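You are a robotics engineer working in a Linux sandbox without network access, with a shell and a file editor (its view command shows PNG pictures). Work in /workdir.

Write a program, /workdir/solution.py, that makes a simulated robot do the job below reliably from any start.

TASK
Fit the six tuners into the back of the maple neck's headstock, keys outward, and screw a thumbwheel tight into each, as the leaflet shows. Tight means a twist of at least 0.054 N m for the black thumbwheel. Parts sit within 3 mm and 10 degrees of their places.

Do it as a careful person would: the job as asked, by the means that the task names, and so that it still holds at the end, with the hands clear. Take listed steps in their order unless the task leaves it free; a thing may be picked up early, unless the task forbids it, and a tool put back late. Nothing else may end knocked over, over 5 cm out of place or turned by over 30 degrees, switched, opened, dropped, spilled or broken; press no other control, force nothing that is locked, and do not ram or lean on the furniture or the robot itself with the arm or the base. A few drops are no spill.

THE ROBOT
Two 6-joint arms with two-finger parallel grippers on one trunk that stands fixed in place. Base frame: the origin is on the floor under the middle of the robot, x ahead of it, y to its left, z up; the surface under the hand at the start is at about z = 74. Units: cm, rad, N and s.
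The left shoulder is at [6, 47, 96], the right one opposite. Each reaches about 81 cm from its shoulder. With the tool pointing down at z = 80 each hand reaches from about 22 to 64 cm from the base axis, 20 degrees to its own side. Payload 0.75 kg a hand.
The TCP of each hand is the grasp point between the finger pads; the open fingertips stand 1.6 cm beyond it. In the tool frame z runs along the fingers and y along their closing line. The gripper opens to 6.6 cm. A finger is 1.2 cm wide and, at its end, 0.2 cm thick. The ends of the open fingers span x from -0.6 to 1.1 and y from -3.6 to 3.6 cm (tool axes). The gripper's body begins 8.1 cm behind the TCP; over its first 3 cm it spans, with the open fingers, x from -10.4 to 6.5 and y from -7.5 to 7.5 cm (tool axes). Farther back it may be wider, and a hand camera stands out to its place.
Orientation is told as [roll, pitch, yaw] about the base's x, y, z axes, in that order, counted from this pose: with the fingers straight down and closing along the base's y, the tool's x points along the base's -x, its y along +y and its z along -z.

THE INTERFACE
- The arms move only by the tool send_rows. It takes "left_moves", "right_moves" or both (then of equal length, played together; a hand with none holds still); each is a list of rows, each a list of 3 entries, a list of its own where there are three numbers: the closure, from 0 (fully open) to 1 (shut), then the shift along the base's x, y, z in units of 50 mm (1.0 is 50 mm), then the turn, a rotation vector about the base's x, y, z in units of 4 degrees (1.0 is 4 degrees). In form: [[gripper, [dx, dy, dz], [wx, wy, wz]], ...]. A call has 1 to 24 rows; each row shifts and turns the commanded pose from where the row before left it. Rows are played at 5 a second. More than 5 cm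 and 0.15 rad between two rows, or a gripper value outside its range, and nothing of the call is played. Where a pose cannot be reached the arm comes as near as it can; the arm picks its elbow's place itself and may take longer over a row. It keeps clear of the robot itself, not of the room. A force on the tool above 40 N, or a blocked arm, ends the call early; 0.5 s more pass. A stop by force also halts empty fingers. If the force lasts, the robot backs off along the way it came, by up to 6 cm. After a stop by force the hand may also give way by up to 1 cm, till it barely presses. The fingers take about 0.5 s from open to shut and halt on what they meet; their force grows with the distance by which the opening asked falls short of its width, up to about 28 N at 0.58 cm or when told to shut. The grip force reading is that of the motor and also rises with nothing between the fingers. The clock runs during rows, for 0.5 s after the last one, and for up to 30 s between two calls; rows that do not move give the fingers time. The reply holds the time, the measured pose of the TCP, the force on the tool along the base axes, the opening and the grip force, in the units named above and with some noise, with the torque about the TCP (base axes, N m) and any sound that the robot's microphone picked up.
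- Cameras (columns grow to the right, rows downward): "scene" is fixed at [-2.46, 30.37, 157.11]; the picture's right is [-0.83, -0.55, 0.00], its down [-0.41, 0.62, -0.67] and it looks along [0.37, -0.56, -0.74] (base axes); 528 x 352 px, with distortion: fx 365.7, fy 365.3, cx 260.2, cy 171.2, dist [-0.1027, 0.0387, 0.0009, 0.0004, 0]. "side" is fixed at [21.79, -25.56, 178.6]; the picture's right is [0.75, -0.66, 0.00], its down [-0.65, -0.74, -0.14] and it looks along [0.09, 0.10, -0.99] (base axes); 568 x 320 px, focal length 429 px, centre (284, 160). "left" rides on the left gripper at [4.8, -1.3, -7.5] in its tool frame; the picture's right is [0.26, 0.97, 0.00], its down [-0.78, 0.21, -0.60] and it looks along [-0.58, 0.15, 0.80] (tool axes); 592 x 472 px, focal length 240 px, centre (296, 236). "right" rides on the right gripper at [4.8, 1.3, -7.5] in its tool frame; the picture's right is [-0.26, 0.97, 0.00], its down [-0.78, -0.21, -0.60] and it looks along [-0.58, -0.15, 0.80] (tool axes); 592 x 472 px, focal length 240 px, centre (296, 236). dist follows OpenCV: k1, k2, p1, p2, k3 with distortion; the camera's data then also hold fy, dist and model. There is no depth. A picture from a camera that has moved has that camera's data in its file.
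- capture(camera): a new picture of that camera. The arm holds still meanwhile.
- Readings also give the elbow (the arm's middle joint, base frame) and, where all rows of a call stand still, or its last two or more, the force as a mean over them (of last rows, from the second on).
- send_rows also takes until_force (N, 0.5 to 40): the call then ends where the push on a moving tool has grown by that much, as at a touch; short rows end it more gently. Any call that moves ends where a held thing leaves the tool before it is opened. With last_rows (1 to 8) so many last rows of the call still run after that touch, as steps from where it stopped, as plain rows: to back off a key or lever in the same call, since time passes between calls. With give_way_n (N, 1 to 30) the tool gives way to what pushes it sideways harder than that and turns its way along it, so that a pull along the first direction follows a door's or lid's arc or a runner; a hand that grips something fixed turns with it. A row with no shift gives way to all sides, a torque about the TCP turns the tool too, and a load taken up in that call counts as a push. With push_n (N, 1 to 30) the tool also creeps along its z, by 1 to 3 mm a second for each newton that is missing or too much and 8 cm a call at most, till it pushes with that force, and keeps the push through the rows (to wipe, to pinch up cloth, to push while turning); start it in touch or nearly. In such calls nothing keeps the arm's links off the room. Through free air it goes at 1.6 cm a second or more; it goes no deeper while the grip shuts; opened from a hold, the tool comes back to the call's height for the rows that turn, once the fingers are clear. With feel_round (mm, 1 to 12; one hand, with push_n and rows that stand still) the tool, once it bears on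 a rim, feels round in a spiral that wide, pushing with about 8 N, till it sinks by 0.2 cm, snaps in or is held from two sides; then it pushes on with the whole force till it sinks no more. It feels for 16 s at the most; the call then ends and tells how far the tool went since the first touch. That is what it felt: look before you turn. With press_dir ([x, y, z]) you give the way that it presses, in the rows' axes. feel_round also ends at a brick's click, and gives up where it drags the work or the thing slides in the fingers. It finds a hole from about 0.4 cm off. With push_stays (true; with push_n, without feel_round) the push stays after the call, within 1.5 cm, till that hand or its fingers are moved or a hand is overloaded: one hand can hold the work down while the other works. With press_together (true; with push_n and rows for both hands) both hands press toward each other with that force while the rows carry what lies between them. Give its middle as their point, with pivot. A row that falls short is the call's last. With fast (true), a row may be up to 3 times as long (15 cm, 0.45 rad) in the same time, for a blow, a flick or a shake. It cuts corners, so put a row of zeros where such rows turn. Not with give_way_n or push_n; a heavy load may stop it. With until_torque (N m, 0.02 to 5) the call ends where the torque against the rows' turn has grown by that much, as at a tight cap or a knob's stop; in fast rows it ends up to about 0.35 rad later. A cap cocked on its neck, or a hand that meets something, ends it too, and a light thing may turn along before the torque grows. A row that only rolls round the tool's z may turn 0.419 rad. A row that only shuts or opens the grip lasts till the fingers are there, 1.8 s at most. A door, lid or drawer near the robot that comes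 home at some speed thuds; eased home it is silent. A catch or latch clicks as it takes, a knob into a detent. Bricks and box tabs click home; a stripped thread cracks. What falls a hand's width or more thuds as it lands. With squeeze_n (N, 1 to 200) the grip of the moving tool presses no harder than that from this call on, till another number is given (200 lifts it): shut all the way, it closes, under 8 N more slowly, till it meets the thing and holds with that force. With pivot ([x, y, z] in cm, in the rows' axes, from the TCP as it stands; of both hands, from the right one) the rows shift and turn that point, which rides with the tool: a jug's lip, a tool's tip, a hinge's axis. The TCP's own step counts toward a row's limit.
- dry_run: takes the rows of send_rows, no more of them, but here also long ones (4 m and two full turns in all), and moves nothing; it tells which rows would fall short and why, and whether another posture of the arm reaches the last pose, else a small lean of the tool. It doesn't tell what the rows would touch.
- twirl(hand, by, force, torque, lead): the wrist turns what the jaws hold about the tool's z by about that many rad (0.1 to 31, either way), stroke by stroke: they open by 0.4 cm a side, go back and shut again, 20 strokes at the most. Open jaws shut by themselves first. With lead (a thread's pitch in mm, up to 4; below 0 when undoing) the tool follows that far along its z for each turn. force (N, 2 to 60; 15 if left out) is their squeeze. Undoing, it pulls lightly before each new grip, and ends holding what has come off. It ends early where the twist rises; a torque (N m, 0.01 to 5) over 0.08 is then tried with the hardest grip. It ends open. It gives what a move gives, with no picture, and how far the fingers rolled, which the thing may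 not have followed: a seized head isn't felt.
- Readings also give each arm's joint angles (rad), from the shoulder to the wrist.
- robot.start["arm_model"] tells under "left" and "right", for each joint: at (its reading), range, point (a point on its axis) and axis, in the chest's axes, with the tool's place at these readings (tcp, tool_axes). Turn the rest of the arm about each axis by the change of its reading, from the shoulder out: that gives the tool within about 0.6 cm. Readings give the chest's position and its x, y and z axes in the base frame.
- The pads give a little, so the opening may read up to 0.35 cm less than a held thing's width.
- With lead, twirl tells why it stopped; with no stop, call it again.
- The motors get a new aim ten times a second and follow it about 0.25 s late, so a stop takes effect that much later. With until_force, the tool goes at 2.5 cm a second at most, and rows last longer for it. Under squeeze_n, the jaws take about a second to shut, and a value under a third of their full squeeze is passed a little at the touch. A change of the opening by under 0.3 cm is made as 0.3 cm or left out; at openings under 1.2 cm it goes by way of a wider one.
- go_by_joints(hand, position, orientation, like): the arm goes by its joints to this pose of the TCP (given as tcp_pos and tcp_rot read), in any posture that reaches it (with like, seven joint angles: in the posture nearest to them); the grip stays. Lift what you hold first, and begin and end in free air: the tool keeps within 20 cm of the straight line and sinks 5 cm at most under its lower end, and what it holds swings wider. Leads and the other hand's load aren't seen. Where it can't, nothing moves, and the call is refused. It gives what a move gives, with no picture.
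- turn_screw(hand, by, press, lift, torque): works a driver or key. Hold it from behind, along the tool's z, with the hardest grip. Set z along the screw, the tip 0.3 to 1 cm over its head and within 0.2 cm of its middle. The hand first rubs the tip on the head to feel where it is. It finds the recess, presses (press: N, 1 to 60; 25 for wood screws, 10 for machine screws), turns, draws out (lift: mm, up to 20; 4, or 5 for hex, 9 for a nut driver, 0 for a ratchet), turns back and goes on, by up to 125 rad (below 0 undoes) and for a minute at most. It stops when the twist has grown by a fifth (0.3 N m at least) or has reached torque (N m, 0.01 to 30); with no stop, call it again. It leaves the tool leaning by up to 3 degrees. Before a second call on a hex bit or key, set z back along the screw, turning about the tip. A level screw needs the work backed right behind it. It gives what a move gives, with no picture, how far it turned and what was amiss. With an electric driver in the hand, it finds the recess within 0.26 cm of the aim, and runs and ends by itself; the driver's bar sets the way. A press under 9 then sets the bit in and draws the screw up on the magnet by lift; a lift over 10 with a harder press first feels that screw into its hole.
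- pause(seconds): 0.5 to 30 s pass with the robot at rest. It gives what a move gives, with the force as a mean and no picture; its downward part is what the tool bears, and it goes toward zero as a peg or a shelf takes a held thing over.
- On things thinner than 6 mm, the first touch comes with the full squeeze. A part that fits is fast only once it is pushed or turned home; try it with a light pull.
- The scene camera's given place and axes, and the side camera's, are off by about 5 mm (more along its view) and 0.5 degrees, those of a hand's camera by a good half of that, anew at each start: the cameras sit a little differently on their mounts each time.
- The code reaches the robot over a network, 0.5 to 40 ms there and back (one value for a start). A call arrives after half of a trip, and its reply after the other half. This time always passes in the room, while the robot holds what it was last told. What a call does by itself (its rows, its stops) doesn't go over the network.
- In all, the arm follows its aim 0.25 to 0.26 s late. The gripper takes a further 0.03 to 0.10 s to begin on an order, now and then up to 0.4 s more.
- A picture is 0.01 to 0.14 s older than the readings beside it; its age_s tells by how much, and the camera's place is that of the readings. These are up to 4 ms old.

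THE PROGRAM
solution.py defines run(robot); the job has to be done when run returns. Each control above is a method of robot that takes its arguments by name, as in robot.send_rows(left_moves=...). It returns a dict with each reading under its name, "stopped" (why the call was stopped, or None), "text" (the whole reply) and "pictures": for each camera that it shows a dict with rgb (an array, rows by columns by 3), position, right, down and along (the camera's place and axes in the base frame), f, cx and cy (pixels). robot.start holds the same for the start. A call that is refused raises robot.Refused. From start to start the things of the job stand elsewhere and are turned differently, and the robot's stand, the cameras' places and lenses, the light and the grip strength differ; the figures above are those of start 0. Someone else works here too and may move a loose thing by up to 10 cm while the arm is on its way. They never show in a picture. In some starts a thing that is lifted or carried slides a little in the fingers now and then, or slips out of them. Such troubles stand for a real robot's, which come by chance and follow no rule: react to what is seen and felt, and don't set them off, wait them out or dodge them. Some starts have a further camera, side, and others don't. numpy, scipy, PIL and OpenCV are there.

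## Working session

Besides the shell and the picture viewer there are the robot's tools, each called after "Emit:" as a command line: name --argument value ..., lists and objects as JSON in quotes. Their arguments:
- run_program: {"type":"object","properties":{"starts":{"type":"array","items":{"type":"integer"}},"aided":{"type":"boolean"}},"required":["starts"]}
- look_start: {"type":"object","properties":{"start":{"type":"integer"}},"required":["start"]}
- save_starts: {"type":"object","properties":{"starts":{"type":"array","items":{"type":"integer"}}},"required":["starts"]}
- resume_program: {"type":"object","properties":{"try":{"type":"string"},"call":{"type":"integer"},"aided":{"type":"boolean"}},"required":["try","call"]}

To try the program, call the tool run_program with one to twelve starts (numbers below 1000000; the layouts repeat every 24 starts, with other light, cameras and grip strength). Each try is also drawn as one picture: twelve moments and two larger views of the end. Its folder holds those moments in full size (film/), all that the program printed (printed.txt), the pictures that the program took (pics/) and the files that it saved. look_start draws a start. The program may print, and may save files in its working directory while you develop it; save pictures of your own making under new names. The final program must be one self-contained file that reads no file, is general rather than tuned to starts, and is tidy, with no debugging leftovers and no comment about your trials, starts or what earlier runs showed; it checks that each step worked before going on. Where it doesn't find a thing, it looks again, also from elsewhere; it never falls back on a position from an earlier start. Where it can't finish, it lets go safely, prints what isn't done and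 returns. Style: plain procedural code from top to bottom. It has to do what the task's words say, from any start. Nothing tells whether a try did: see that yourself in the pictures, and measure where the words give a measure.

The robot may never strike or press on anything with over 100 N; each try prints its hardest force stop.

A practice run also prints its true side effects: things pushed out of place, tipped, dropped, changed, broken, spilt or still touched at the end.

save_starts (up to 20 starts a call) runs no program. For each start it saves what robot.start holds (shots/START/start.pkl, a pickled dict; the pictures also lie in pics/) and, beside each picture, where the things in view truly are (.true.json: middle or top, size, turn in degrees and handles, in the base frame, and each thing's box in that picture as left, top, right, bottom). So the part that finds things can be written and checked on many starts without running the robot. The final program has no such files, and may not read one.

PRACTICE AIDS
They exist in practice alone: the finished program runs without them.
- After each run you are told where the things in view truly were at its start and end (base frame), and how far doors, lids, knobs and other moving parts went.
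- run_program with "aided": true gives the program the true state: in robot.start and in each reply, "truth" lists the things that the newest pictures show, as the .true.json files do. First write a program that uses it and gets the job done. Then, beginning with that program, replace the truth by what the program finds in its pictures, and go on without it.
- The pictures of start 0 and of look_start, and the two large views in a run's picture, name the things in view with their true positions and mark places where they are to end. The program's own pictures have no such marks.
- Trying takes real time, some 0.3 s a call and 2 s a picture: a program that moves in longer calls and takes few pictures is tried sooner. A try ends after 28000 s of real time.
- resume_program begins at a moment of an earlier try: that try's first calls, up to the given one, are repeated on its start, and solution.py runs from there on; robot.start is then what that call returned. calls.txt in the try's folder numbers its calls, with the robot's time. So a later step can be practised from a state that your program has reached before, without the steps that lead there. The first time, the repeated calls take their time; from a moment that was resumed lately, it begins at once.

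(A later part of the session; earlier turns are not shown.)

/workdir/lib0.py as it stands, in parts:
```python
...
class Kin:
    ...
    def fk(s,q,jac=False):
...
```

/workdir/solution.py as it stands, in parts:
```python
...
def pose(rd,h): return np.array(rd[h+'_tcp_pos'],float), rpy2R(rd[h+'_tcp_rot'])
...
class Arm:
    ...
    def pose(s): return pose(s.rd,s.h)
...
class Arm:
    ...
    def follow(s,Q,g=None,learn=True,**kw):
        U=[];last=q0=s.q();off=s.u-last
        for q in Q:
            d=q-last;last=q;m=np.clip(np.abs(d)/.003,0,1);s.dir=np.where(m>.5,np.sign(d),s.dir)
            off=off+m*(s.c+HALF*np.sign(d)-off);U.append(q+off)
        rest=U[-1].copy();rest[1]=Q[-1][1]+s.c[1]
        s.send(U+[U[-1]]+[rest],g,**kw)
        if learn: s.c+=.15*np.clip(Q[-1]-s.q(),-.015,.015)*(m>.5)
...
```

```bash
cd /workdir && df -h . | tail -1; cat > t11.py <<'EOF'
from lib0 import *
for s in(0,8,19):
    st=pickle.load(open(f'shots/{s}/start.pkl','rb'));k=Kin(st,'right')
    p,R,J=k.fk(np.zeros(6),True);print(p,R.ravel());print(J.T)
    print(k.rng.ravel())
m=st['arm_model']['right'];print({a:m[a] for a in m})
print({k:v for k,v in st['pictures']['right'].items() if k!='rgb'})
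print(st.keys())
EOF
python t11.py
```

```text
/dev/vda        252G  1.8G   80G   3% /
[ 11.94  -46.994 175.967] [ 1.    -0.001 -0.001  0.001  1.     0.     0.001 -0.     1.   ]
[[-0.006  5.94   0.     0.     0.     1.   ]
 [79.967 -0.    -5.94   0.     1.     0.   ]
 [49.964 -0.     0.018  0.     1.     0.   ]
 [-0.008 -0.012 -0.    -0.     0.     1.   ]
 [19.971 -0.002  0.018  0.     1.    -0.   ]
 [-0.005 -0.012  0.    -0.     0.     1.   ]]
[-3.054  3.054 -1.815  1.222  0.035  3.107 -3.054  3.054 -1.833  2.199 -3.054  3.054]
[ 11.94  -46.997 175.979] [ 1.    -0.001 -0.001  0.001  1.    -0.     0.001  0.     1.   ]
[[-0.003  5.94   0.     0.     0.     1.   ]
 [79.979  0.004 -5.94  -0.     1.     0.   ]
 [49.983  0.003  0.015 -0.     1.     0.   ]
 [-0.001 -0.013  0.     0.     0.     1.   ]
 [19.98   0.001  0.01  -0.     1.    -0.   ]
 [ 0.003 -0.016 -0.     0.    -0.     1.   ]]
[-3.054  3.054 -1.815  1.222  0.035  3.107 -3.054  3.054 -1.833  2.199 -3.054  3.054]
[ 11.962 -46.999 175.967] [ 1.    -0.001 -0.001  0.001  1.    -0.     0.001  0.     1.   ]
[[-0.001  5.962  0.     0.     0.     1.   ]
 [79.967  0.    -5.962 -0.     1.     0.   ]
 [49.966  0.    -0.001 -0.     1.     0.   ]
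 [ 0.001 -0.003 -0.     0.     0.     1.   ]
 [19.971  0.     0.01  -0.     1.    -0.   ]
 [ 0.002 -0.013 -0.     0.    -0.     1.   ]]
[-3.054  3.054 -1.815  1.222  0.035  3.107 -3.054  3.054 -1.833  2.199 -3.054  3.054]
{'at': [0.18902, -0.09146, 0.0, 1.65824, -0.00122, 1.58371, 0.18727], 'range': [[-3.05433, 3.05433], [-1.81514, 1.22173], [0.0, 0.0], [0.03491, 3.10669], [-3.05433, 3.05433], [-1.8326, 2.19911], [-3.05433, 3.05433]], 'point': [[6.0, -47.0, -4.81], [6.0, -47.0, 0.0], [6.0, -47.0, 0.0], [9.14, -46.4, 30.42], [28.78, -42.64, 30.5], [38.6, -40.76, 30.53], [38.51, -40.79, 20.06]], 'axis': [[0.0, 0.0, 1.0], [-0.1879, 0.9822, 0.0], [0.0, 0.0, 0.0], [-0.1879, 0.9822, 0.0], [0.9822, 0.1879, 0.0039], [-0.1879, 0.9822, -0.0012], [-0.0087, -0.0029, -1.0]], 'slides': [False, False, False, False, False, False, False], 'tcp': [38.44, -40.82, 10.56], 'tool_axes': [[-1.0, -0.001, 0.0079], [-0.001, 1.0, -0.0029], [-0.0079, -0.0029, -1.0]]}
{'position': array([ 33.68, -39.45, 114.11]), 'right': array([ 0.255,  0.967, -0.004]), 'down': array([ 0.781, -0.203,  0.591]), 'along': array([ 0.57 , -0.154, -0.807]), 'f': 240.2, 'cx': 296.0, 'cy': 236.0, 'age_s': 0.047}
dict_keys(['stopped', 'text', 'time', 'left_tcp_pos', 'left_tcp_rot', 'left_contact_force', 'left_moment', 'left_gripper_width', 'left_grip_force', 'left_joint angles', 'left_elbow', 'right_tcp_pos', 'right_tcp_rot', 'right_contact_force', 'right_moment', 'right_gripper_width', 'right_grip_force', 'right_joint angles', 'right_elbow', 'chest position', 'chest axes', 'pictures', 'arm_model'])
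```

```bash
mkdir -p /workdir/src && cd /workdir/src && cat > a_head.py <<'EOF'
"""Fit six tuners into a guitar headstock and screw a thumbwheel tight into each.

The right arm does the work, leaning its hand where the headstock lies beyond its
upright reach. Everything is found with the right hand's camera. Lengths are in cm.
"""
from types import SimpleNamespace

import cv2
import numpy as np
from scipy import ndimage
from scipy.optimize import least_squares
from scipy.spatial.transform import Rotation

UP = np.array([0.0, 0.0, 1.0])
TOOL_DOWN = np.diag([-1.0, 1.0, -1.0])

# The arm: links, joint limits, and how far each soft joint must be led to follow.
ELBOW_OFFSET, UPPER_ARM, FOREARM, HAND = 5.955, 30.0, 30.0, 19.97
REACH = 59.3
JOINT_MIN = np.array([-2.9, -1.7, 0.1, -2.95, 0.12, -2.95])
JOINT_MAX = np.array([2.9, 1.21, 3.0, 2.95, 2.1, 2.95])
JOINT_SAG = np.array([0, -24, -8, 0, 0, 0]) * 1e-3
JOINT_PLAY = np.array([2, 19, 7, 3, 4, 4]) * 1e-3
JOINT_LEVER = np.array([60, 60, 35, 12, 21, 3])

# The hand. Its poses are those of the pinch point, just inside the fingertips.
PINCH = np.array([0.3, 0.0, 1.2])
FULL_OPENING = 6.6

# The headstock, in its own frame: x across, y toward the tip, z up from its back.
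TABLE_Z = 74.0
FACE_Z = TABLE_Z + 4.6
POST_HOLES = np.array([[2.7 * side, 4.0 * k, 0] for side in (1, -1) for k in (-1, 0, 1)])
PIN_HOLES = POST_HOLES + np.outer(np.sign(POST_HOLES[:, 0]), [0.8, 0, 0]) + [0, 1.05, 0]
ALL_HOLES = np.vstack([POST_HOLES, PIN_HOLES])
HOLE_RADII = np.repeat([0.493, 0.17], 6)
EOF
cat > b_arm.py <<'EOF'


# ---------------------------------------------------------------- geometry

def turn(vector):
    return cv2.Rodrigues(np.asarray(vector, float))[0]


def turn_vector(rot):
    return Rotation.from_matrix(rot).as_rotvec()


def about_y(angle):
    return turn([0, angle, 0])


def about_z(angle):
    return turn([0, 0, angle])


def unit(vectors):
    return vectors / np.linalg.norm(vectors, axis=-1, keepdims=True)


def leaning(heading, lean, flipped=False):
    """Tool axes that lean toward a heading (degrees), the camera underneath unless flipped."""
    rot = about_z(np.radians(heading)) @ about_y(-np.radians(lean)) @ TOOL_DOWN
    return rot @ about_z(np.pi) if flipped else rot


# ---------------------------------------------------------------- the arm

def forward(arm, q):
    """The pinch point, the tool axes and the Jacobian at these joint angles."""
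    rot, point = np.eye(3), arm.shoulder
    axes, points = [], []
    links = ([0, 0, 0], [ELBOW_OFFSET, 0, UPPER_ARM], [0, 0, FOREARM], [0, 0, 0], [0, 0, HAND], PINCH)
    for angle, axis, link in zip(q, (2, 1, 1, 2, 1, 2), links):
        axes.append(rot[:, axis])
        points.append(point)
        rot = rot @ (about_z(angle) if axis == 2 else about_y(angle))
        point = point + rot @ link
    return point, rot, np.vstack([np.cross(axes, point - np.array(points)).T, np.transpose(axes)])


def inverse(arm, point, rot):
    """The elbow-up joint angles for a pose, and the distance from shoulder to wrist."""
    wrist = point - rot @ (PINCH + HAND * UP) - arm.shoulder
    span, upper = np.linalg.norm(wrist), np.hypot(ELBOW_OFFSET, UPPER_ARM)
    crook = np.arctan2(ELBOW_OFFSET, UPPER_ARM)
    bend = np.arccos(np.clip((span ** 2 - upper ** 2 - FOREARM ** 2) / (2 * upper * FOREARM), -1, 1))
    rise = np.arctan2(FOREARM * np.sin(bend), upper + FOREARM * np.cos(bend))
    q = [np.arctan2(wrist[1], wrist[0]), np.arccos(wrist[2] / span) - rise - crook, bend + crook]
    m = (about_z(q[0]) @ about_y(q[1] + q[2])).T @ rot
    q += [np.arctan2(m[1, 2], m[0, 2]), np.arccos(np.clip(m[2, 2], -1, 1)), np.arctan2(m[2, 1], -m[2, 0])]
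    return np.array(q), span


def joints_for(arm, point, rot):
    """The joint readings at which the hand truly has this pose."""
    return inverse(arm, point, rot)[0] - arm.joint_error


def reachable(arm, point, rot, spare=0.0):
    q = joints_for(arm, point, rot)
    within = inverse(arm, point, rot)[1] < REACH - spare
    return within and (q > JOINT_MIN).all() and (q < JOINT_MAX - [0, 0.02 * spare, 0, 0, 0, 0]).all()


def note_reading(arm, reading):
    rot = Rotation.from_euler("xyz", reading["right_tcp_rot"]).as_matrix() @ TOOL_DOWN
    arm.reading = reading
    arm.q = inverse(arm, reading["right_tcp_pos"] + rot @ PINCH, rot)[0]
    arm.point, arm.rot, arm.jacobian = forward(arm, arm.q + arm.joint_error)
    arm.opening = reading["right_gripper_width"]


def tcp_pose(arm, q):
    point, rot, _ = forward(arm, q)
    return point - rot @ PINCH, rot


def set_aim(arm, q):
    """Move through free air so that the robot's commanded pose is exactly known."""
    arm.aim = q + JOINT_SAG
    position, rot = tcp_pose(arm, arm.aim)
    orientation = Rotation.from_matrix(rot @ TOOL_DOWN).as_euler("xyz")
    note_reading(arm, arm.robot.go_by_joints(
        hand="right", position=position.tolist(), orientation=orientation.tolist(),
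        like=np.insert(arm.aim, 2, 0).tolist()))
    arm.aim_known = True


def play(arm, aims, opening=None, **options):
    """Send joint aims as rows, with one opening or one for each. False if the robot stopped."""
    if opening is None:
        opening = arm.asked_opening
    position, rot = tcp_pose(arm, arm.aim)
    rows = []
    for aim, width in zip(aims, np.broadcast_to(opening, len(aims))):
        next_position, next_rot = tcp_pose(arm, aim)
        shift, spin = next_position - position, turn_vector(next_rot @ rot.T)
        count = int(max(np.linalg.norm(shift) / 4.9, np.linalg.norm(spin) / 0.147)) + 1
        row = [float(1 - width / FULL_OPENING), (shift / count / 5).tolist(),
               (spin / count / np.radians(4)).tolist()]
        rows += [row] * count
        position, rot = next_position, next_rot
    arm.aim, arm.asked_opening = np.array(aims[-1]), width
    for first in range(0, len(rows), 24):
        note_reading(arm, arm.robot.send_rows(right_moves=rows[first:first + 24], **options))
        if arm.reading["stopped"] or "commanded pose" in arm.reading["text"]:
            arm.aim, arm.aim_known = arm.q, False
            return False
    return True


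def led(arm, path):
    """Aims that lead each joint along a path by its friction, and then ease the shoulder."""
    aims, last, lead = [], arm.q, arm.aim - arm.q
    for q in path:
        moving = np.clip(np.abs(q - last) / 0.003, 0, 1)
        arm.way = np.where(moving > 0.5, np.sign(q - last), arm.way)
        lead = lead + moving * (JOINT_SAG + JOINT_PLAY * np.sign(q - last) - lead)
        aims.append(q + lead)
        last = q
    eased = aims[-1].copy()
    eased[1] = last[1] + JOINT_SAG[1]
    return aims + [aims[-1], eased]


def straight(arm, point, rot, step):
    spin = turn_vector(rot @ arm.rot.T)
    count = int(max(np.linalg.norm(point - arm.point) / step, np.linalg.norm(spin) / 0.12)) + 1
    return [joints_for(arm, arm.point + share * (point - arm.point), turn(share * spin) @ arm.rot)
            for share in np.arange(1, count + 1) / count]


def glide(arm, point, rot=None, step=1.0, opening=None):
    """A short straight move."""
    return play(arm, led(arm, straight(arm, point, arm.rot if rot is None else rot, step)), opening)


def travel(arm, point, rot, opening=None, floor=FACE_Z + 6.5):
    """Go to a pose by way of the free air above the parts."""
    if not arm.aim_known:
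        if arm.point[2] < FACE_Z + 8:
            glide(arm, np.r_[arm.point[:2], FACE_Z + 9], step=2)
        set_aim(arm, arm.q)
    begin, end = (np.r_[p[:2], max(p[2], floor)] for p in (arm.point, point))
    path = straight(arm, begin, arm.rot, 2) if begin[2] > arm.point[2] else []
    first, last = joints_for(arm, begin, arm.rot), joints_for(arm, end, rot)
    count = int(np.max(np.abs(last - first) / [0.07, 0.08, 0.14, 0.2, 0.13, 0.2])) + 2
    for share in np.arange(1, count + 1) / count:
        q = first + share * (last - first)
        dip = begin[2] + share * (end[2] - begin[2]) - forward(arm, q + arm.joint_error)[0][2]
        path.append(q - [0, max(dip, 0) / 45, 0, 0, 0, 0])
    count = int(np.ceil((end[2] - point[2]) / 1.5))
    path += [joints_for(arm, end + (point - end) * (k + 1) / count, rot) for k in range(count)]
    return play(arm, led(arm, path), opening)


def nudge(arm, point, rot, rows=1):
    """A fine step. The shoulder has the most friction, so it rests and the others do the work."""
    weight = np.array([1, 1, 1, 3, 3, 3])
    jacobian = arm.jacobian * weight[:, None] * [1, 0, 1, 1, 1, 1]
    error = np.r_[point - arm.point, turn_vector(rot @ arm.rot.T)] * weight
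    step = 0.9 * np.linalg.solve(jacobian.T @ jacobian + 0.3 * np.eye(6), jacobian.T @ error)
    way = np.sign(step) * (np.abs(step) * JOINT_LEVER > 0.02)
    lead, edge = arm.aim - arm.q, JOINT_SAG + JOINT_PLAY * way
    crossed = lead + 1.5 * JOINT_PLAY * way
    lead = np.where((way == arm.way) | (way == 0), lead, np.where((crossed - edge) * way > 0, edge, crossed))
    lead[1] = JOINT_SAG[1]
    arm.way = np.where(way == 0, arm.way, way)
    aims = [arm.q + lead + step * np.abs(way) * (k + 1) / rows for k in range(rows)]
    return play(arm, aims + aims[-1:])


def settle(arm, point, rot, across=0.08, upright=0.15, tries=6):
    """Nudge until the hand is within these distances of a place."""
    for _ in range(tries):
        error = point - arm.point
        if np.linalg.norm(error[:2]) < across and abs(error[2]) < upright:
            break
        if abs(error[2]) > 1.2:
            glide(arm, point, rot)
        else:
            nudge(arm, point, rot)


def grip(arm, opening, **options):
    return play(arm, [arm.aim] * 2, opening, **options)


def take_arm(robot):
    """Park the left hand out of the way and take charge of the right arm."""
    start = robot.start
    shoulder = np.add(start["arm_model"]["right"]["point"][1], np.round(start["chest position"], 1))
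    arm = SimpleNamespace(robot=robot, shoulder=shoulder, joint_error=np.zeros(6), way=np.zeros(6),
                          asked_opening=FULL_OPENING, aim_known=False)
    note_reading(arm, start)
    arm.aim = arm.q
    picture = start["pictures"]["right"]
    arm.given_mount = ((picture["position"] - arm.point) @ arm.rot, arm.rot.T @ camera_axes(picture))
    arm.mount = arm.given_mount
    shift = (np.array([28, 30, 108]) - start["left_tcp_pos"]) / 5
    count = int(np.linalg.norm(shift) / 0.9) + 1
    robot.send_rows(left_moves=[[0, (shift / count).tolist(), [0, 0, 0]]] * count)
    return arm
EOF
cat > c_cam.py <<'EOF'


# ---------------------------------------------------------------- the hand's camera

def camera_axes(picture):
    axes = np.transpose([picture["right"], picture["down"], picture["along"]])
    return Rotation.from_matrix(axes).as_matrix()


def place_view(arm, view):
    point, rot, _ = forward(arm, view.q + arm.joint_error)
    view.point, view.rot = point, rot
    view.position, view.axes = point + rot @ arm.mount[0], rot @ arm.mount[1]


def snap(arm):
    picture = arm.robot.capture(camera="right")["pictures"]["right"]
    rot = camera_axes(picture) @ arm.given_mount[1].T
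    view = SimpleNamespace(
        rgb=cv2.GaussianBlur(picture["rgb"].astype(np.float32), (0, 0), 0.6), focal=picture["f"],
        centre=np.array([picture["cx"], picture["cy"]]) - 0.5, opening=arm.opening,
        q=inverse(arm, picture["position"] - rot @ arm.given_mount[0], rot)[0])
    place_view(arm, view)
    return view


def project(view, points):
    local = (points - view.position) @ view.axes
    return local[..., :2] / np.maximum(local[..., 2:], 0.1) * view.focal + view.centre


def on_level(view, pixels, z):
    """Where the rays through pixels meet the level z."""
    flat = (np.asarray(pixels) - view.centre) / view.focal
    rays = np.concatenate([flat, np.ones(flat.shape[:-1] + (1,))], -1) @ view.axes.T
    return view.position + rays * (z - view.position[2]) / np.minimum(rays[..., 2:], -1e-3)


def sample(image, pixels):
    """The image's values at pixels, interpolated."""
    flat = np.float32(pixels).reshape(-1, pixels.shape[-2], 2)
    values = cv2.remap(image, flat, None, cv2.INTER_LINEAR, borderMode=cv2.BORDER_REPLICATE)
    return values.reshape(pixels.shape[:-1] + image.shape[2:])


def bearing(arm, point):
    return np.degrees(np.arctan2(*(point - arm.shoulder)[1::-1]))


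def viewing_pose(arm, target, distance, heading, lean):
    """The least leaning pose in reach that shows a target in the picture's free upper half."""
    for more in range(0, 60, 4):
        rot = leaning(heading, min(lean + more, 48))
        far = distance + max(lean + more - 48, 0) / 2
        point = target - rot @ (arm.mount[1] @ unit(np.array([0, -0.45, 1])) * far + arm.mount[0])
        point[2] = max(point[2], FACE_Z + 3.5 if target[2] > FACE_Z - 0.5 else FACE_Z + 1.5)
        if reachable(arm, point, rot):
            break
    return point, rot


def look_at(arm, target, distance, swing=0, lean=-5):
    """Take a picture of a place, from a heading that differs by swing from the arm's own."""
    travel(arm, *viewing_pose(arm, target, distance, bearing(arm, target) + swing, lean), FULL_OPENING)
    return snap(arm)


def finger_edges(opening):
    """Points on the fingers' outlines in the tool frame, and the edges' directions there."""
    near = np.array([0.768, opening / 2 + 0.009, 1.612]) - PINCH
    far = np.array([-0.173, opening / 2 + 0.009, 1.623]) - PINCH
    outer = near + [0, 0.38, 0]
    edges = ((far, near, 8), (far + [-1.274, 0.36, -3.5], far, 16), (outer, outer + [0.51, 1.06, -2.5], 16))
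    points, ways = [], []
    for side in (-1, 1):
        for a, b, count in edges:
            points.append((a + (b - a) * np.linspace(0.12, 0.88, count)[:, None]) * [1, side, 1])
            ways.append(np.tile((b - a) * [side, 1, side], (count, 1)))
    return np.vstack(points), np.vstack(ways)


def rising_edges(gray, pixels, normals, reach):
    """How far along each normal the steepest step from dark to light lies, and its strength."""
    steps = np.arange(-reach - 1.5, reach + 1.51, 0.25)
    values = sample(gray, pixels[:, None] + steps[:, None] * normals[:, None])
    slope = ndimage.gaussian_filter1d(values, 2, axis=1, order=1)
    rows, best = np.arange(len(pixels)), slope[:, 6:-6].argmax(1) + 6
    a, b, c = (slope[rows, best + k] for k in (-1, 0, 1))
    offset = steps[best] + 0.25 * np.clip(0.5 * (a - c) / np.minimum(a - 2 * b + c, -1e-6), -1, 1)
    return offset, b / (values[rows, best] + 10)


def calibrate_mount(arm, views):
    """Find where the camera truly sits from the outlines of the fingers."""
    mount, axes = arm.mount
    for reach in (14, 8, 4, 2, 2):
        seen = []
        for view in views:
            eye = SimpleNamespace(position=mount, axes=axes, focal=view.focal, centre=view.centre)
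            points, ways = finger_edges(view.opening)
            pixels = project(eye, points)
            normals = unit(project(eye, points + 0.01 * ways) - pixels)[:, ::-1] * [1, -1]
            offset, strength = rising_edges(view.rgb.mean(2), pixels, normals, reach)
            good = strength > 0.012
            seen.append((points[good], (pixels + offset[:, None] * normals)[good], normals[good]))
        points, pixels, normals = (np.vstack(part) for part in zip(*seen))

        def misfit(position):
            eye.position = position
            return np.r_[((project(eye, points) - pixels) * normals).sum(1), position - arm.given_mount[0]]

        mount = least_squares(misfit, mount, loss="soft_l1", f_scale=0.4).x
    arm.mount = arm.finger_mount = (mount, axes)


# ---------------------------------------------------------------- the headstock

def hole_rims(view):
    """The rims of the dark round holes in light wood, as rings of pixels."""
    red = np.ascontiguousarray(view.rgb[..., 0])
    around = cv2.morphologyEx(red, cv2.MORPH_CLOSE, np.ones((45, 45), np.uint8))
    angles = np.linspace(0, 2 * np.pi, 24, endpoint=False)
    circle, steps = np.c_[np.cos(angles), np.sin(angles)], np.arange(-2.5, 3.6, 0.25)
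    rims = []
    for share in (0.45, 0.6, 0.72):
        count, labels, stats, middles = cv2.connectedComponentsWithStats(np.uint8(red < share * around))
        for k in range(1, count):
            x, y, w, h, area = stats[k]
            if not 4 <= area <= 2500 or min(x, y, red.shape[1] - x - w, red.shape[0] - y - h) < 3:
                continue
            if any(np.linalg.norm(middles[k] - rim.mean(0)) < 3 + 0.3 * area ** 0.5 for rim in rims):
                continue
            spread = np.cov(np.nonzero(labels[y:y + h, x:x + w].T == k)) + np.eye(2) / 12
            variance, axes = np.linalg.eigh(spread)
            radii = 2 * np.sqrt(variance)
            if area < 0.85 * np.pi * radii.prod() or radii[0] < 0.25 * radii[1]:
                continue
            ring, normals = middles[k] + (circle * radii) @ axes.T, unit((circle / radii) @ axes.T)
            colours = sample(view.rgb, ring[:, None] + steps[:, None] * normals[:, None])
            r, g, b = colours[:, -1].T
            if np.mean((r > 1.15 * g) & (r > 1.5 * b)) < 0.9:
                continue
            rim = []
            for pixel, normal, values in zip(ring, normals, colours[..., 0]):
                half = (values.min() + values[-3:].mean()) / 2
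                dark = np.nonzero(values < half)[0]
                if len(dark) and dark[-1] < len(steps) - 1:
                    j = dark[-1]
                    rim.append(pixel + normal * np.interp(half, values[j:j + 2], steps[j:j + 2]))
            if len(rim) > 20:
                rims.append(np.array(rim))
    return rims


def circle_through(points):
    """Middle and radius of the level circle nearest to points."""
    flat = points[:, :2]
    a, b, c = np.linalg.lstsq(np.c_[2 * flat, np.ones(len(flat))], (flat ** 2).sum(1), rcond=None)[0]
    return np.array([a, b, np.sqrt(max(c + a * a + b * b, 0))])


def camera_over_headstock(view):
    """The camera's pose in the headstock's frame, from its pattern of holes; None if not seen."""
    rims = hole_rims(view)
    if len(rims) < 7:
        return None
    circles = np.array([circle_through(on_level(view, rim, FACE_Z)) for rim in rims])
    alike = np.abs(circles[:, 2:] / HOLE_RADII - 1) < 0.4
    guesses = []
    for yaw in np.radians(np.arange(-24, 25, 6)):
        pattern = (ALL_HOLES @ about_z(yaw).T)[:, :2]
        for k, j in zip(*np.nonzero(alike[:, :6])):
            origin = circles[k, :2] - pattern[j]
            gaps = np.linalg.norm(circles[:, None, :2] - origin - pattern, axis=2) + 9 * ~alike
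            guesses.append((np.minimum(gaps.min(0), 1).sum(), yaw, origin, gaps))
    if not guesses:
        return None
    _, yaw, origin, gaps = min(guesses, key=lambda guess: guess[0])
    pairs = [(rims[gaps[:, j].argmin()], j) for j in range(12) if gaps[:, j].min() < 1]
    if len(pairs) < 7 or sum(j < 6 for _, j in pairs) < 5:
        return None
    position, axes = (view.position - np.r_[origin, FACE_Z]) @ about_z(yaw), about_z(-yaw) @ view.axes
    eye = SimpleNamespace(focal=view.focal, centre=view.centre)

    def misfit(change):
        eye.position, eye.axes = position + change[:3], turn(change[3:]) @ axes
        return np.ravel([(circle_through(on_level(eye, rim, 0)) - np.r_[ALL_HOLES[j, :2], HOLE_RADII[j]])
                         * [1, 1, 0.3] * view.focal / np.linalg.norm(ALL_HOLES[j] - position) for rim, j in pairs])

    fit = least_squares(misfit, np.zeros(6), loss="soft_l1", f_scale=0.2)
    return (eye.position, eye.axes) if np.std(misfit(fit.x)) < 0.25 else None
EOF
cat > z_dev.py <<'EOF'


# ---- dev
import pickle,time
np.set_printoptions(precision=3,suppress=True,linewidth=200)
LOG=[];TAG=['']
_snap=snap;_play=play;_set_aim=set_aim
class Proxy:
    def __init__(s,r): s.r=r;s.start=r.start;s.Refused=r.Refused;s.truth=r.start.get('truth')
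    def __getattr__(s,k): return getattr(s.r,k)
    def capture(s,**k):
        c=s.r.capture(**k);s.truth=c.get('truth');s.raw=c['pictures'][k['camera']];return c
def state(arm): return {k:v for k,v in vars(arm).items() if k not in('robot','reading')}
def snap(arm):
    v=_snap(arm);d={k:x for k,x in vars(v).items() if k!='rgb'}
    LOG.append(dict(kind='pic',tag=TAG[0],view=d,pic=arm.robot.raw,truth=arm.robot.truth,arm=state(arm),t=arm.reading['time']));return v
def play(arm,aims,opening=None,**o):
    r=_play(arm,aims,opening,**o)
    x=[l for l in arm.reading['text'].split('\n') if not l.startswith(('left','right','chest','time'))]
    if x: print('!!',arm.reading['time'],x)
    LOG.append(dict(kind='go',tag=TAG[0],arm=state(arm),t=arm.reading['time'],rd={k:v for k,v in arm.reading.items() if k.startswith('right')}));return r
def dump(): pickle.dump(LOG,open('log.pkl','wb'))
EOF
cat > x1.py <<'EOF'
def run(robot):
    robot=Proxy(robot);T=robot.start['truth']
    try:
        arm=take_arm(robot)
        TAG[0]='find';v=look_at(arm,np.array([52,-8,FACE_Z]),20);calibrate_mount(arm,[v]);print(arm.mount[0]-arm.given_mount[0]);place_view(arm,v)
        r=camera_over_headstock(v)
        if r is None:
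            print('no head');n=[t for t in T if 'neck' in t['name']][0];O=np.array(n['centre'])+[0,24.2,1]
        else:
            Z=v.axes@r[1].T;O=v.position-Z@r[0];print(O,np.degrees(turn_vector(Z)));O[2]=FACE_Z
        TAG[0]='head'
        for sw,lean,d in((0,0,13),(-40,20,13),(-42,45,14),(0,45,14),(45,45,14),(40,15,14),(0,25,20)):
            v=look_at(arm,O,d,sw,lean);r=camera_over_headstock(v)
            if r is None: print('none');continue
            Z=v.axes@r[1].T;print((v.position-Z@r[0]).round(2),np.degrees(turn_vector(Z)).round(1))
        TAG[0]='survey'
        for k,y in enumerate((8,-6,-20,-34,-47)):
            for x in((-11,-23) if k%2==0 else(-23,-11)): look_at(arm,np.array([O[0]+x,O[1]+y,TABLE_Z]),24)
        things=[t for t in T if 'side tuner' in t['name'] and t['tilt']>20]+[t for t in T if 'side tuner' in t['name'] and t['tilt']<20][::2]
        for t in things:
            TAG[0]='tuner'
            for sw,lean in((-35,0),(35,0),(-45,30)): look_at(arm,np.array(t['centre'])+[0,0,.5],13,sw,lean)
        W=sorted([t for t in T if 'black' in t['name']],key=lambda t:-t['tilt'])
        for t in W[:3]:
            TAG[0]='wheel'
            for sw,lean in((-30,0),(30,25)): look_at(arm,np.array(t['centre']),13,sw,lean)
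    finally: dump()
EOF
cat > x2.py <<'EOF'
def run(robot):
    robot=Proxy(robot)
    try:
        arm=take_arm(robot)
        travel(arm,np.array([38,-16,98.]),leaning(0,0),3.)
        R=leaning(-80,40);o=Rotation.from_matrix(R@TOOL_DOWN).as_euler('xyz')
        robot.go_by_joints(hand='left',position=[36,2,104],orientation=list(o))
        for h in(-100,-70,-40,-10,10,30,60,90,120,150,180):
            travel(arm,np.array([38,-16,98.]),leaning(h,0),3.)
            LOG.append(dict(kind='left',pic=robot.capture(camera='left')['pictures']['left'],arm=state(arm)))
    finally: dump()
EOF
cd .. && cat > b.sh <<'EOF'
#!/bin/bash
# b.sh exp: dev build
cd /workdir/src; cat [a-h]_*.py z_dev.py $1.py > ../solution.py; cat [a-h]_*.py > ../sol.py
EOF
chmod +x b.sh; ./b.sh x1; python - <<'EOF'
from sol import *
import pickle
st=pickle.load(open('shots/8/start.pkl','rb'))
class R: 
    start=st
    def send_rows(s,**k): pass
a=take_arm(R());print(a.q,st['right_joint angles'],a.given_mount)
for t in([52,-8,78.6],[43,3,74],[31,3,74],[53,3,74],[30,-55,74]):
    t=np.array(t,float);p,r=viewing_pose(a,t,22,bearing(a,t),-5);print(p,np.degrees(np.arccos(-r[2,2])),reachable(a,p,r),inverse(a,p,r))
EOF
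```

```text
[ 3.85024800e-01 -8.50183341e-02  1.72779873e+00 -9.10224414e-04
  1.50457207e+00  3.84080150e-01] [0.384, -0.084, 0.0, 1.726, 0.0, 1.506, 0.382] (array([ 4.44632863,  1.29215437, -8.72027271]), array([[-2.54351966e-01, -7.76102638e-01, -5.77035330e-01],
       [ 9.67111709e-01, -2.04202863e-01, -1.51644760e-01],
       [-1.40368097e-04, -5.96628767e-01,  8.02517348e-01]]))
[50.78004835 -9.15671005 91.25620082] 7.000000000000024 True (array([ 7.01573691e-01,  8.42776911e-01,  7.01731041e-01,  2.02863193e-04,
        1.47491182e+00, -1.66402137e-03]), np.float64(58.65850568646642))
[41.55384768  0.88878457 86.50828095] 10.999999999999993 True (array([ 9.32055775e-01,  8.34182835e-01,  8.83668679e-01,  3.37930353e-04,
        1.23175520e+00, -1.75192572e-03]), np.float64(57.03906595687315))
[31.1278638   3.04695956 86.7666411 ] 0.9999999999999002 True (array([ 1.10550123e+00,  8.72177834e-01,  7.92312223e-01, -2.88364370e-05,
        1.49455587e+00, -1.64504374e-03]), np.float64(57.912120923018506))
[50.14123882 -0.17755087 86.03064148] 18.999999999999996 True (array([ 8.14699181e-01,  9.48336599e-01,  7.06157372e-01,  5.75339830e-04,
        1.15548659e+00, -1.76100165e-03]), np.float64(58.62481686248894))
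[ 30.90919653 -55.40147971  86.72862346] 4.999999999999992 True (array([-3.25034343e-01, -3.98876672e-02,  2.27187366e+00, -3.40805281e-04,
        9.96872681e-01, -3.08625872e-03]), np.float64(30.78015032108556))
```

```bash
cd /workdir; ls; ls src runs; cat b.sh; wc -l src/*
```

```text
b.sh
e1.py
e10.py
e11.py
e12.py
e13.py
e2.py
e3.py
e4.py
e5.py
e6.py
e7.py
e8.py
e9.py
lib0.py
lib1.py
lib1_old.py
list.py
mk.py
mod0.py
mont.py
pics
runs
sh.py
sheet.py
shots
sol.py
solution.py
src
start0
t1.py
t10.py
t11.py
t2.py
t3.py
t4.py
t5.py
t6.py
t7.py
t8.py
t9.py
v
vis0.py
runs:
003_start0
004_start8
005_start8
006_start8
007_start8
008_start8
009_start8
010_start8
011_start8
012_start8
013_start8
014_start8
015_start8
016_start8
017_start8

src:
a_head.py
b_arm.py
c_cam.py
x1.py
x2.py
z_dev.py
#!/bin/bash
# b.sh exp: dev build
cd /workdir/src; cat [a-h]_*.py z_dev.py $1.py > ../solution.py; cat [a-h]_*.py > ../sol.py
   36 src/a_head.py
  208 src/b_arm.py
  191 src/c_cam.py
   27 src/x1.py
   11 src/x2.py
   22 src/z_dev.py
  495 total
```

```bash
cd /workdir; cat src/a_head.py src/b_arm.py
```

```text
"""Fit six tuners into a guitar headstock and screw a thumbwheel tight into each.

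The right arm does the work, leaning its hand where the headstock lies beyond its
upright reach. Everything is found with the right hand's camera. Lengths are in cm.
"""
from types import SimpleNamespace

import cv2
import numpy as np
from scipy import ndimage
from scipy.optimize import least_squares
from scipy.spatial.transform import Rotation

UP = np.array([0.0, 0.0, 1.0])
TOOL_DOWN = np.diag([-1.0, 1.0, -1.0])

# The arm: links, joint limits, and how far each soft joint must be led to follow.
ELBOW_OFFSET, UPPER_ARM, FOREARM, HAND = 5.955, 30.0, 30.0, 19.97
REACH = 59.3
JOINT_MIN = np.array([-2.9, -1.7, 0.1, -2.95, 0.12, -2.95])
JOINT_MAX = np.array([2.9, 1.21, 3.0, 2.95, 2.1, 2.95])
JOINT_SAG = np.array([0, -24, -8, 0, 0, 0]) * 1e-3
JOINT_PLAY = np.array([2, 19, 7, 3, 4, 4]) * 1e-3
JOINT_LEVER = np.array([60, 60, 35, 12, 21, 3])

# The hand. Its poses are those of the pinch point, just inside the fingertips.
PINCH = np.array([0.3, 0.0, 1.2])
FULL_OPENING = 6.6

# The headstock, in its own frame: x across, y toward the tip, z up from its back.
TABLE_Z = 74.0
FACE_Z = TABLE_Z + 4.6
POST_HOLES = np.array([[2.7 * side, 4.0 * k, 0] for side in (1, -1) for k in (-1, 0, 1)])
PIN_HOLES = POST_HOLES + np.outer(np.sign(POST_HOLES[:, 0]), [0.8, 0, 0]) + [0, 1.05, 0]
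ALL_HOLES = np.vstack([POST_HOLES, PIN_HOLES])
HOLE_RADII = np.repeat([0.493, 0.17], 6)


# ---------------------------------------------------------------- geometry

def turn(vector):
    return cv2.Rodrigues(np.asarray(vector, float))[0]


def turn_vector(rot):
    return Rotation.from_matrix(rot).as_rotvec()


def about_y(angle):
    return turn([0, angle, 0])


def about_z(angle):
    return turn([0, 0, angle])


def unit(vectors):
    return vectors / np.linalg.norm(vectors, axis=-1, keepdims=True)


def leaning(heading, lean, flipped=False):
    """Tool axes that lean toward a heading (degrees), the camera underneath unless flipped."""
    rot = about_z(np.radians(heading)) @ about_y(-np.radians(lean)) @ TOOL_DOWN
    return rot @ about_z(np.pi) if flipped else rot


# ---------------------------------------------------------------- the arm

def forward(arm, q):
    """The pinch point, the tool axes and the Jacobian at these joint angles."""
    rot, point = np.eye(3), arm.shoulder
    axes, points = [], []
    links = ([0, 0, 0], [ELBOW_OFFSET, 0, UPPER_ARM], [0, 0, FOREARM], [0, 0, 0], [0, 0, HAND], PINCH)
    for angle, axis, link in zip(q, (2, 1, 1, 2, 1, 2), links):
        axes.append(rot[:, axis])
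        points.append(point)
        rot = rot @ (about_z(angle) if axis == 2 else about_y(angle))
        point = point + rot @ link
    return point, rot, np.vstack([np.cross(axes, point - np.array(points)).T, np.transpose(axes)])


def inverse(arm, point, rot):
    """The elbow-up joint angles for a pose, and the distance from shoulder to wrist."""
    wrist = point - rot @ (PINCH + HAND * UP) - arm.shoulder
    span, upper = np.linalg.norm(wrist), np.hypot(ELBOW_OFFSET, UPPER_ARM)
    crook = np.arctan2(ELBOW_OFFSET, UPPER_ARM)
    bend = np.arccos(np.clip((span ** 2 - upper ** 2 - FOREARM ** 2) / (2 * upper * FOREARM), -1, 1))
    rise = np.arctan2(FOREARM * np.sin(bend), upper + FOREARM * np.cos(bend))
    q = [np.arctan2(wrist[1], wrist[0]), np.arccos(wrist[2] / span) - rise - crook, bend + crook]
    m = (about_z(q[0]) @ about_y(q[1] + q[2])).T @ rot
    q += [np.arctan2(m[1, 2], m[0, 2]), np.arccos(np.clip(m[2, 2], -1, 1)), np.arctan2(m[2, 1], -m[2, 0])]
    return np.array(q), span


def joints_for(arm, point, rot):
    """The joint readings at which the hand truly has this pose."""
    return inverse(arm, point, rot)[0] - arm.joint_error


def reachable(arm, point, rot, spare=0.0):
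    q = joints_for(arm, point, rot)
    within = inverse(arm, point, rot)[1] < REACH - spare
    return within and (q > JOINT_MIN).all() and (q < JOINT_MAX - [0, 0.02 * spare, 0, 0, 0, 0]).all()


def note_reading(arm, reading):
    rot = Rotation.from_euler("xyz", reading["right_tcp_rot"]).as_matrix() @ TOOL_DOWN
    arm.reading = reading
    arm.q = inverse(arm, reading["right_tcp_pos"] + rot @ PINCH, rot)[0]
    arm.point, arm.rot, arm.jacobian = forward(arm, arm.q + arm.joint_error)
    arm.opening = reading["right_gripper_width"]


def tcp_pose(arm, q):
    point, rot, _ = forward(arm, q)
    return point - rot @ PINCH, rot


def set_aim(arm, q):
    """Move through free air so that the robot's commanded pose is exactly known."""
    arm.aim = q + JOINT_SAG
    position, rot = tcp_pose(arm, arm.aim)
    orientation = Rotation.from_matrix(rot @ TOOL_DOWN).as_euler("xyz")
    note_reading(arm, arm.robot.go_by_joints(
        hand="right", position=position.tolist(), orientation=orientation.tolist(),
        like=np.insert(arm.aim, 2, 0).tolist()))
    arm.aim_known = True


def play(arm, aims, opening=None, **options):
    """Send joint aims as rows, with one opening or one for each. False if the robot stopped."""
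    if opening is None:
        opening = arm.asked_opening
    position, rot = tcp_pose(arm, arm.aim)
    rows = []
    for aim, width in zip(aims, np.broadcast_to(opening, len(aims))):
        next_position, next_rot = tcp_pose(arm, aim)
        shift, spin = next_position - position, turn_vector(next_rot @ rot.T)
        count = int(max(np.linalg.norm(shift) / 4.9, np.linalg.norm(spin) / 0.147)) + 1
        row = [float(1 - width / FULL_OPENING), (shift / count / 5).tolist(),
               (spin / count / np.radians(4)).tolist()]
        rows += [row] * count
        position, rot = next_position, next_rot
    arm.aim, arm.asked_opening = np.array(aims[-1]), width
    for first in range(0, len(rows), 24):
        note_reading(arm, arm.robot.send_rows(right_moves=rows[first:first + 24], **options))
        if arm.reading["stopped"] or "commanded pose" in arm.reading["text"]:
            arm.aim, arm.aim_known = arm.q, False
            return False
    return True


def led(arm, path):
    """Aims that lead each joint along a path by its friction, and then ease the shoulder."""
    aims, last, lead = [], arm.q, arm.aim - arm.q
    for q in path:
        moving = np.clip(np.abs(q - last) / 0.003, 0, 1)
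        arm.way = np.where(moving > 0.5, np.sign(q - last), arm.way)
        lead = lead + moving * (JOINT_SAG + JOINT_PLAY * np.sign(q - last) - lead)
        aims.append(q + lead)
        last = q
    eased = aims[-1].copy()
    eased[1] = last[1] + JOINT_SAG[1]
    return aims + [aims[-1], eased]


def straight(arm, point, rot, step):
    spin = turn_vector(rot @ arm.rot.T)
    count = int(max(np.linalg.norm(point - arm.point) / step, np.linalg.norm(spin) / 0.12)) + 1
    return [joints_for(arm, arm.point + share * (point - arm.point), turn(share * spin) @ arm.rot)
            for share in np.arange(1, count + 1) / count]


def glide(arm, point, rot=None, step=1.0, opening=None):
    """A short straight move."""
    return play(arm, led(arm, straight(arm, point, arm.rot if rot is None else rot, step)), opening)


def travel(arm, point, rot, opening=None, floor=FACE_Z + 6.5):
    """Go to a pose by way of the free air above the parts."""
    if not arm.aim_known:
        if arm.point[2] < FACE_Z + 8:
            glide(arm, np.r_[arm.point[:2], FACE_Z + 9], step=2)
        set_aim(arm, arm.q)
    begin, end = (np.r_[p[:2], max(p[2], floor)] for p in (arm.point, point))
    path = straight(arm, begin, arm.rot, 2) if begin[2] > arm.point[2] else []
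    first, last = joints_for(arm, begin, arm.rot), joints_for(arm, end, rot)
    count = int(np.max(np.abs(last - first) / [0.07, 0.08, 0.14, 0.2, 0.13, 0.2])) + 2
    for share in np.arange(1, count + 1) / count:
        q = first + share * (last - first)
        dip = begin[2] + share * (end[2] - begin[2]) - forward(arm, q + arm.joint_error)[0][2]
        path.append(q - [0, max(dip, 0) / 45, 0, 0, 0, 0])
    count = int(np.ceil((end[2] - point[2]) / 1.5))
    path += [joints_for(arm, end + (point - end) * (k + 1) / count, rot) for k in range(count)]
    return play(arm, led(arm, path), opening)


def nudge(arm, point, rot, rows=1):
    """A fine step. The shoulder has the most friction, so it rests and the others do the work."""
    weight = np.array([1, 1, 1, 3, 3, 3])
    jacobian = arm.jacobian * weight[:, None] * [1, 0, 1, 1, 1, 1]
    error = np.r_[point - arm.point, turn_vector(rot @ arm.rot.T)] * weight
    step = 0.9 * np.linalg.solve(jacobian.T @ jacobian + 0.3 * np.eye(6), jacobian.T @ error)
    way = np.sign(step) * (np.abs(step) * JOINT_LEVER > 0.02)
    lead, edge = arm.aim - arm.q, JOINT_SAG + JOINT_PLAY * way
    crossed = lead + 1.5 * JOINT_PLAY * way
    lead = np.where((way == arm.way) | (way == 0), lead, np.where((crossed - edge) * way > 0, edge, crossed))
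    lead[1] = JOINT_SAG[1]
    arm.way = np.where(way == 0, arm.way, way)
    aims = [arm.q + lead + step * np.abs(way) * (k + 1) / rows for k in range(rows)]
    return play(arm, aims + aims[-1:])


def settle(arm, point, rot, across=0.08, upright=0.15, tries=6):
    """Nudge until the hand is within these distances of a place."""
    for _ in range(tries):
        error = point - arm.point
        if np.linalg.norm(error[:2]) < across and abs(error[2]) < upright:
            break
        if abs(error[2]) > 1.2:
            glide(arm, point, rot)
        else:
            nudge(arm, point, rot)


def grip(arm, opening, **options):
    return play(arm, [arm.aim] * 2, opening, **options)


def take_arm(robot):
    """Park the left hand out of the way and take charge of the right arm."""
    start = robot.start
    shoulder = np.add(start["arm_model"]["right"]["point"][1], np.round(start["chest position"], 1))
    arm = SimpleNamespace(robot=robot, shoulder=shoulder, joint_error=np.zeros(6), way=np.zeros(6),
                          asked_opening=FULL_OPENING, aim_known=False)
    note_reading(arm, start)
    arm.aim = arm.q
    picture = start["pictures"]["right"]
    arm.given_mount = ((picture["position"] - arm.point) @ arm.rot, arm.rot.T @ camera_axes(picture))
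    arm.mount = arm.given_mount
    shift = (np.array([28, 30, 108]) - start["left_tcp_pos"]) / 5
    count = int(np.linalg.norm(shift) / 0.9) + 1
    robot.send_rows(left_moves=[[0, (shift / count).tolist(), [0, 0, 0]]] * count)
    return arm
```

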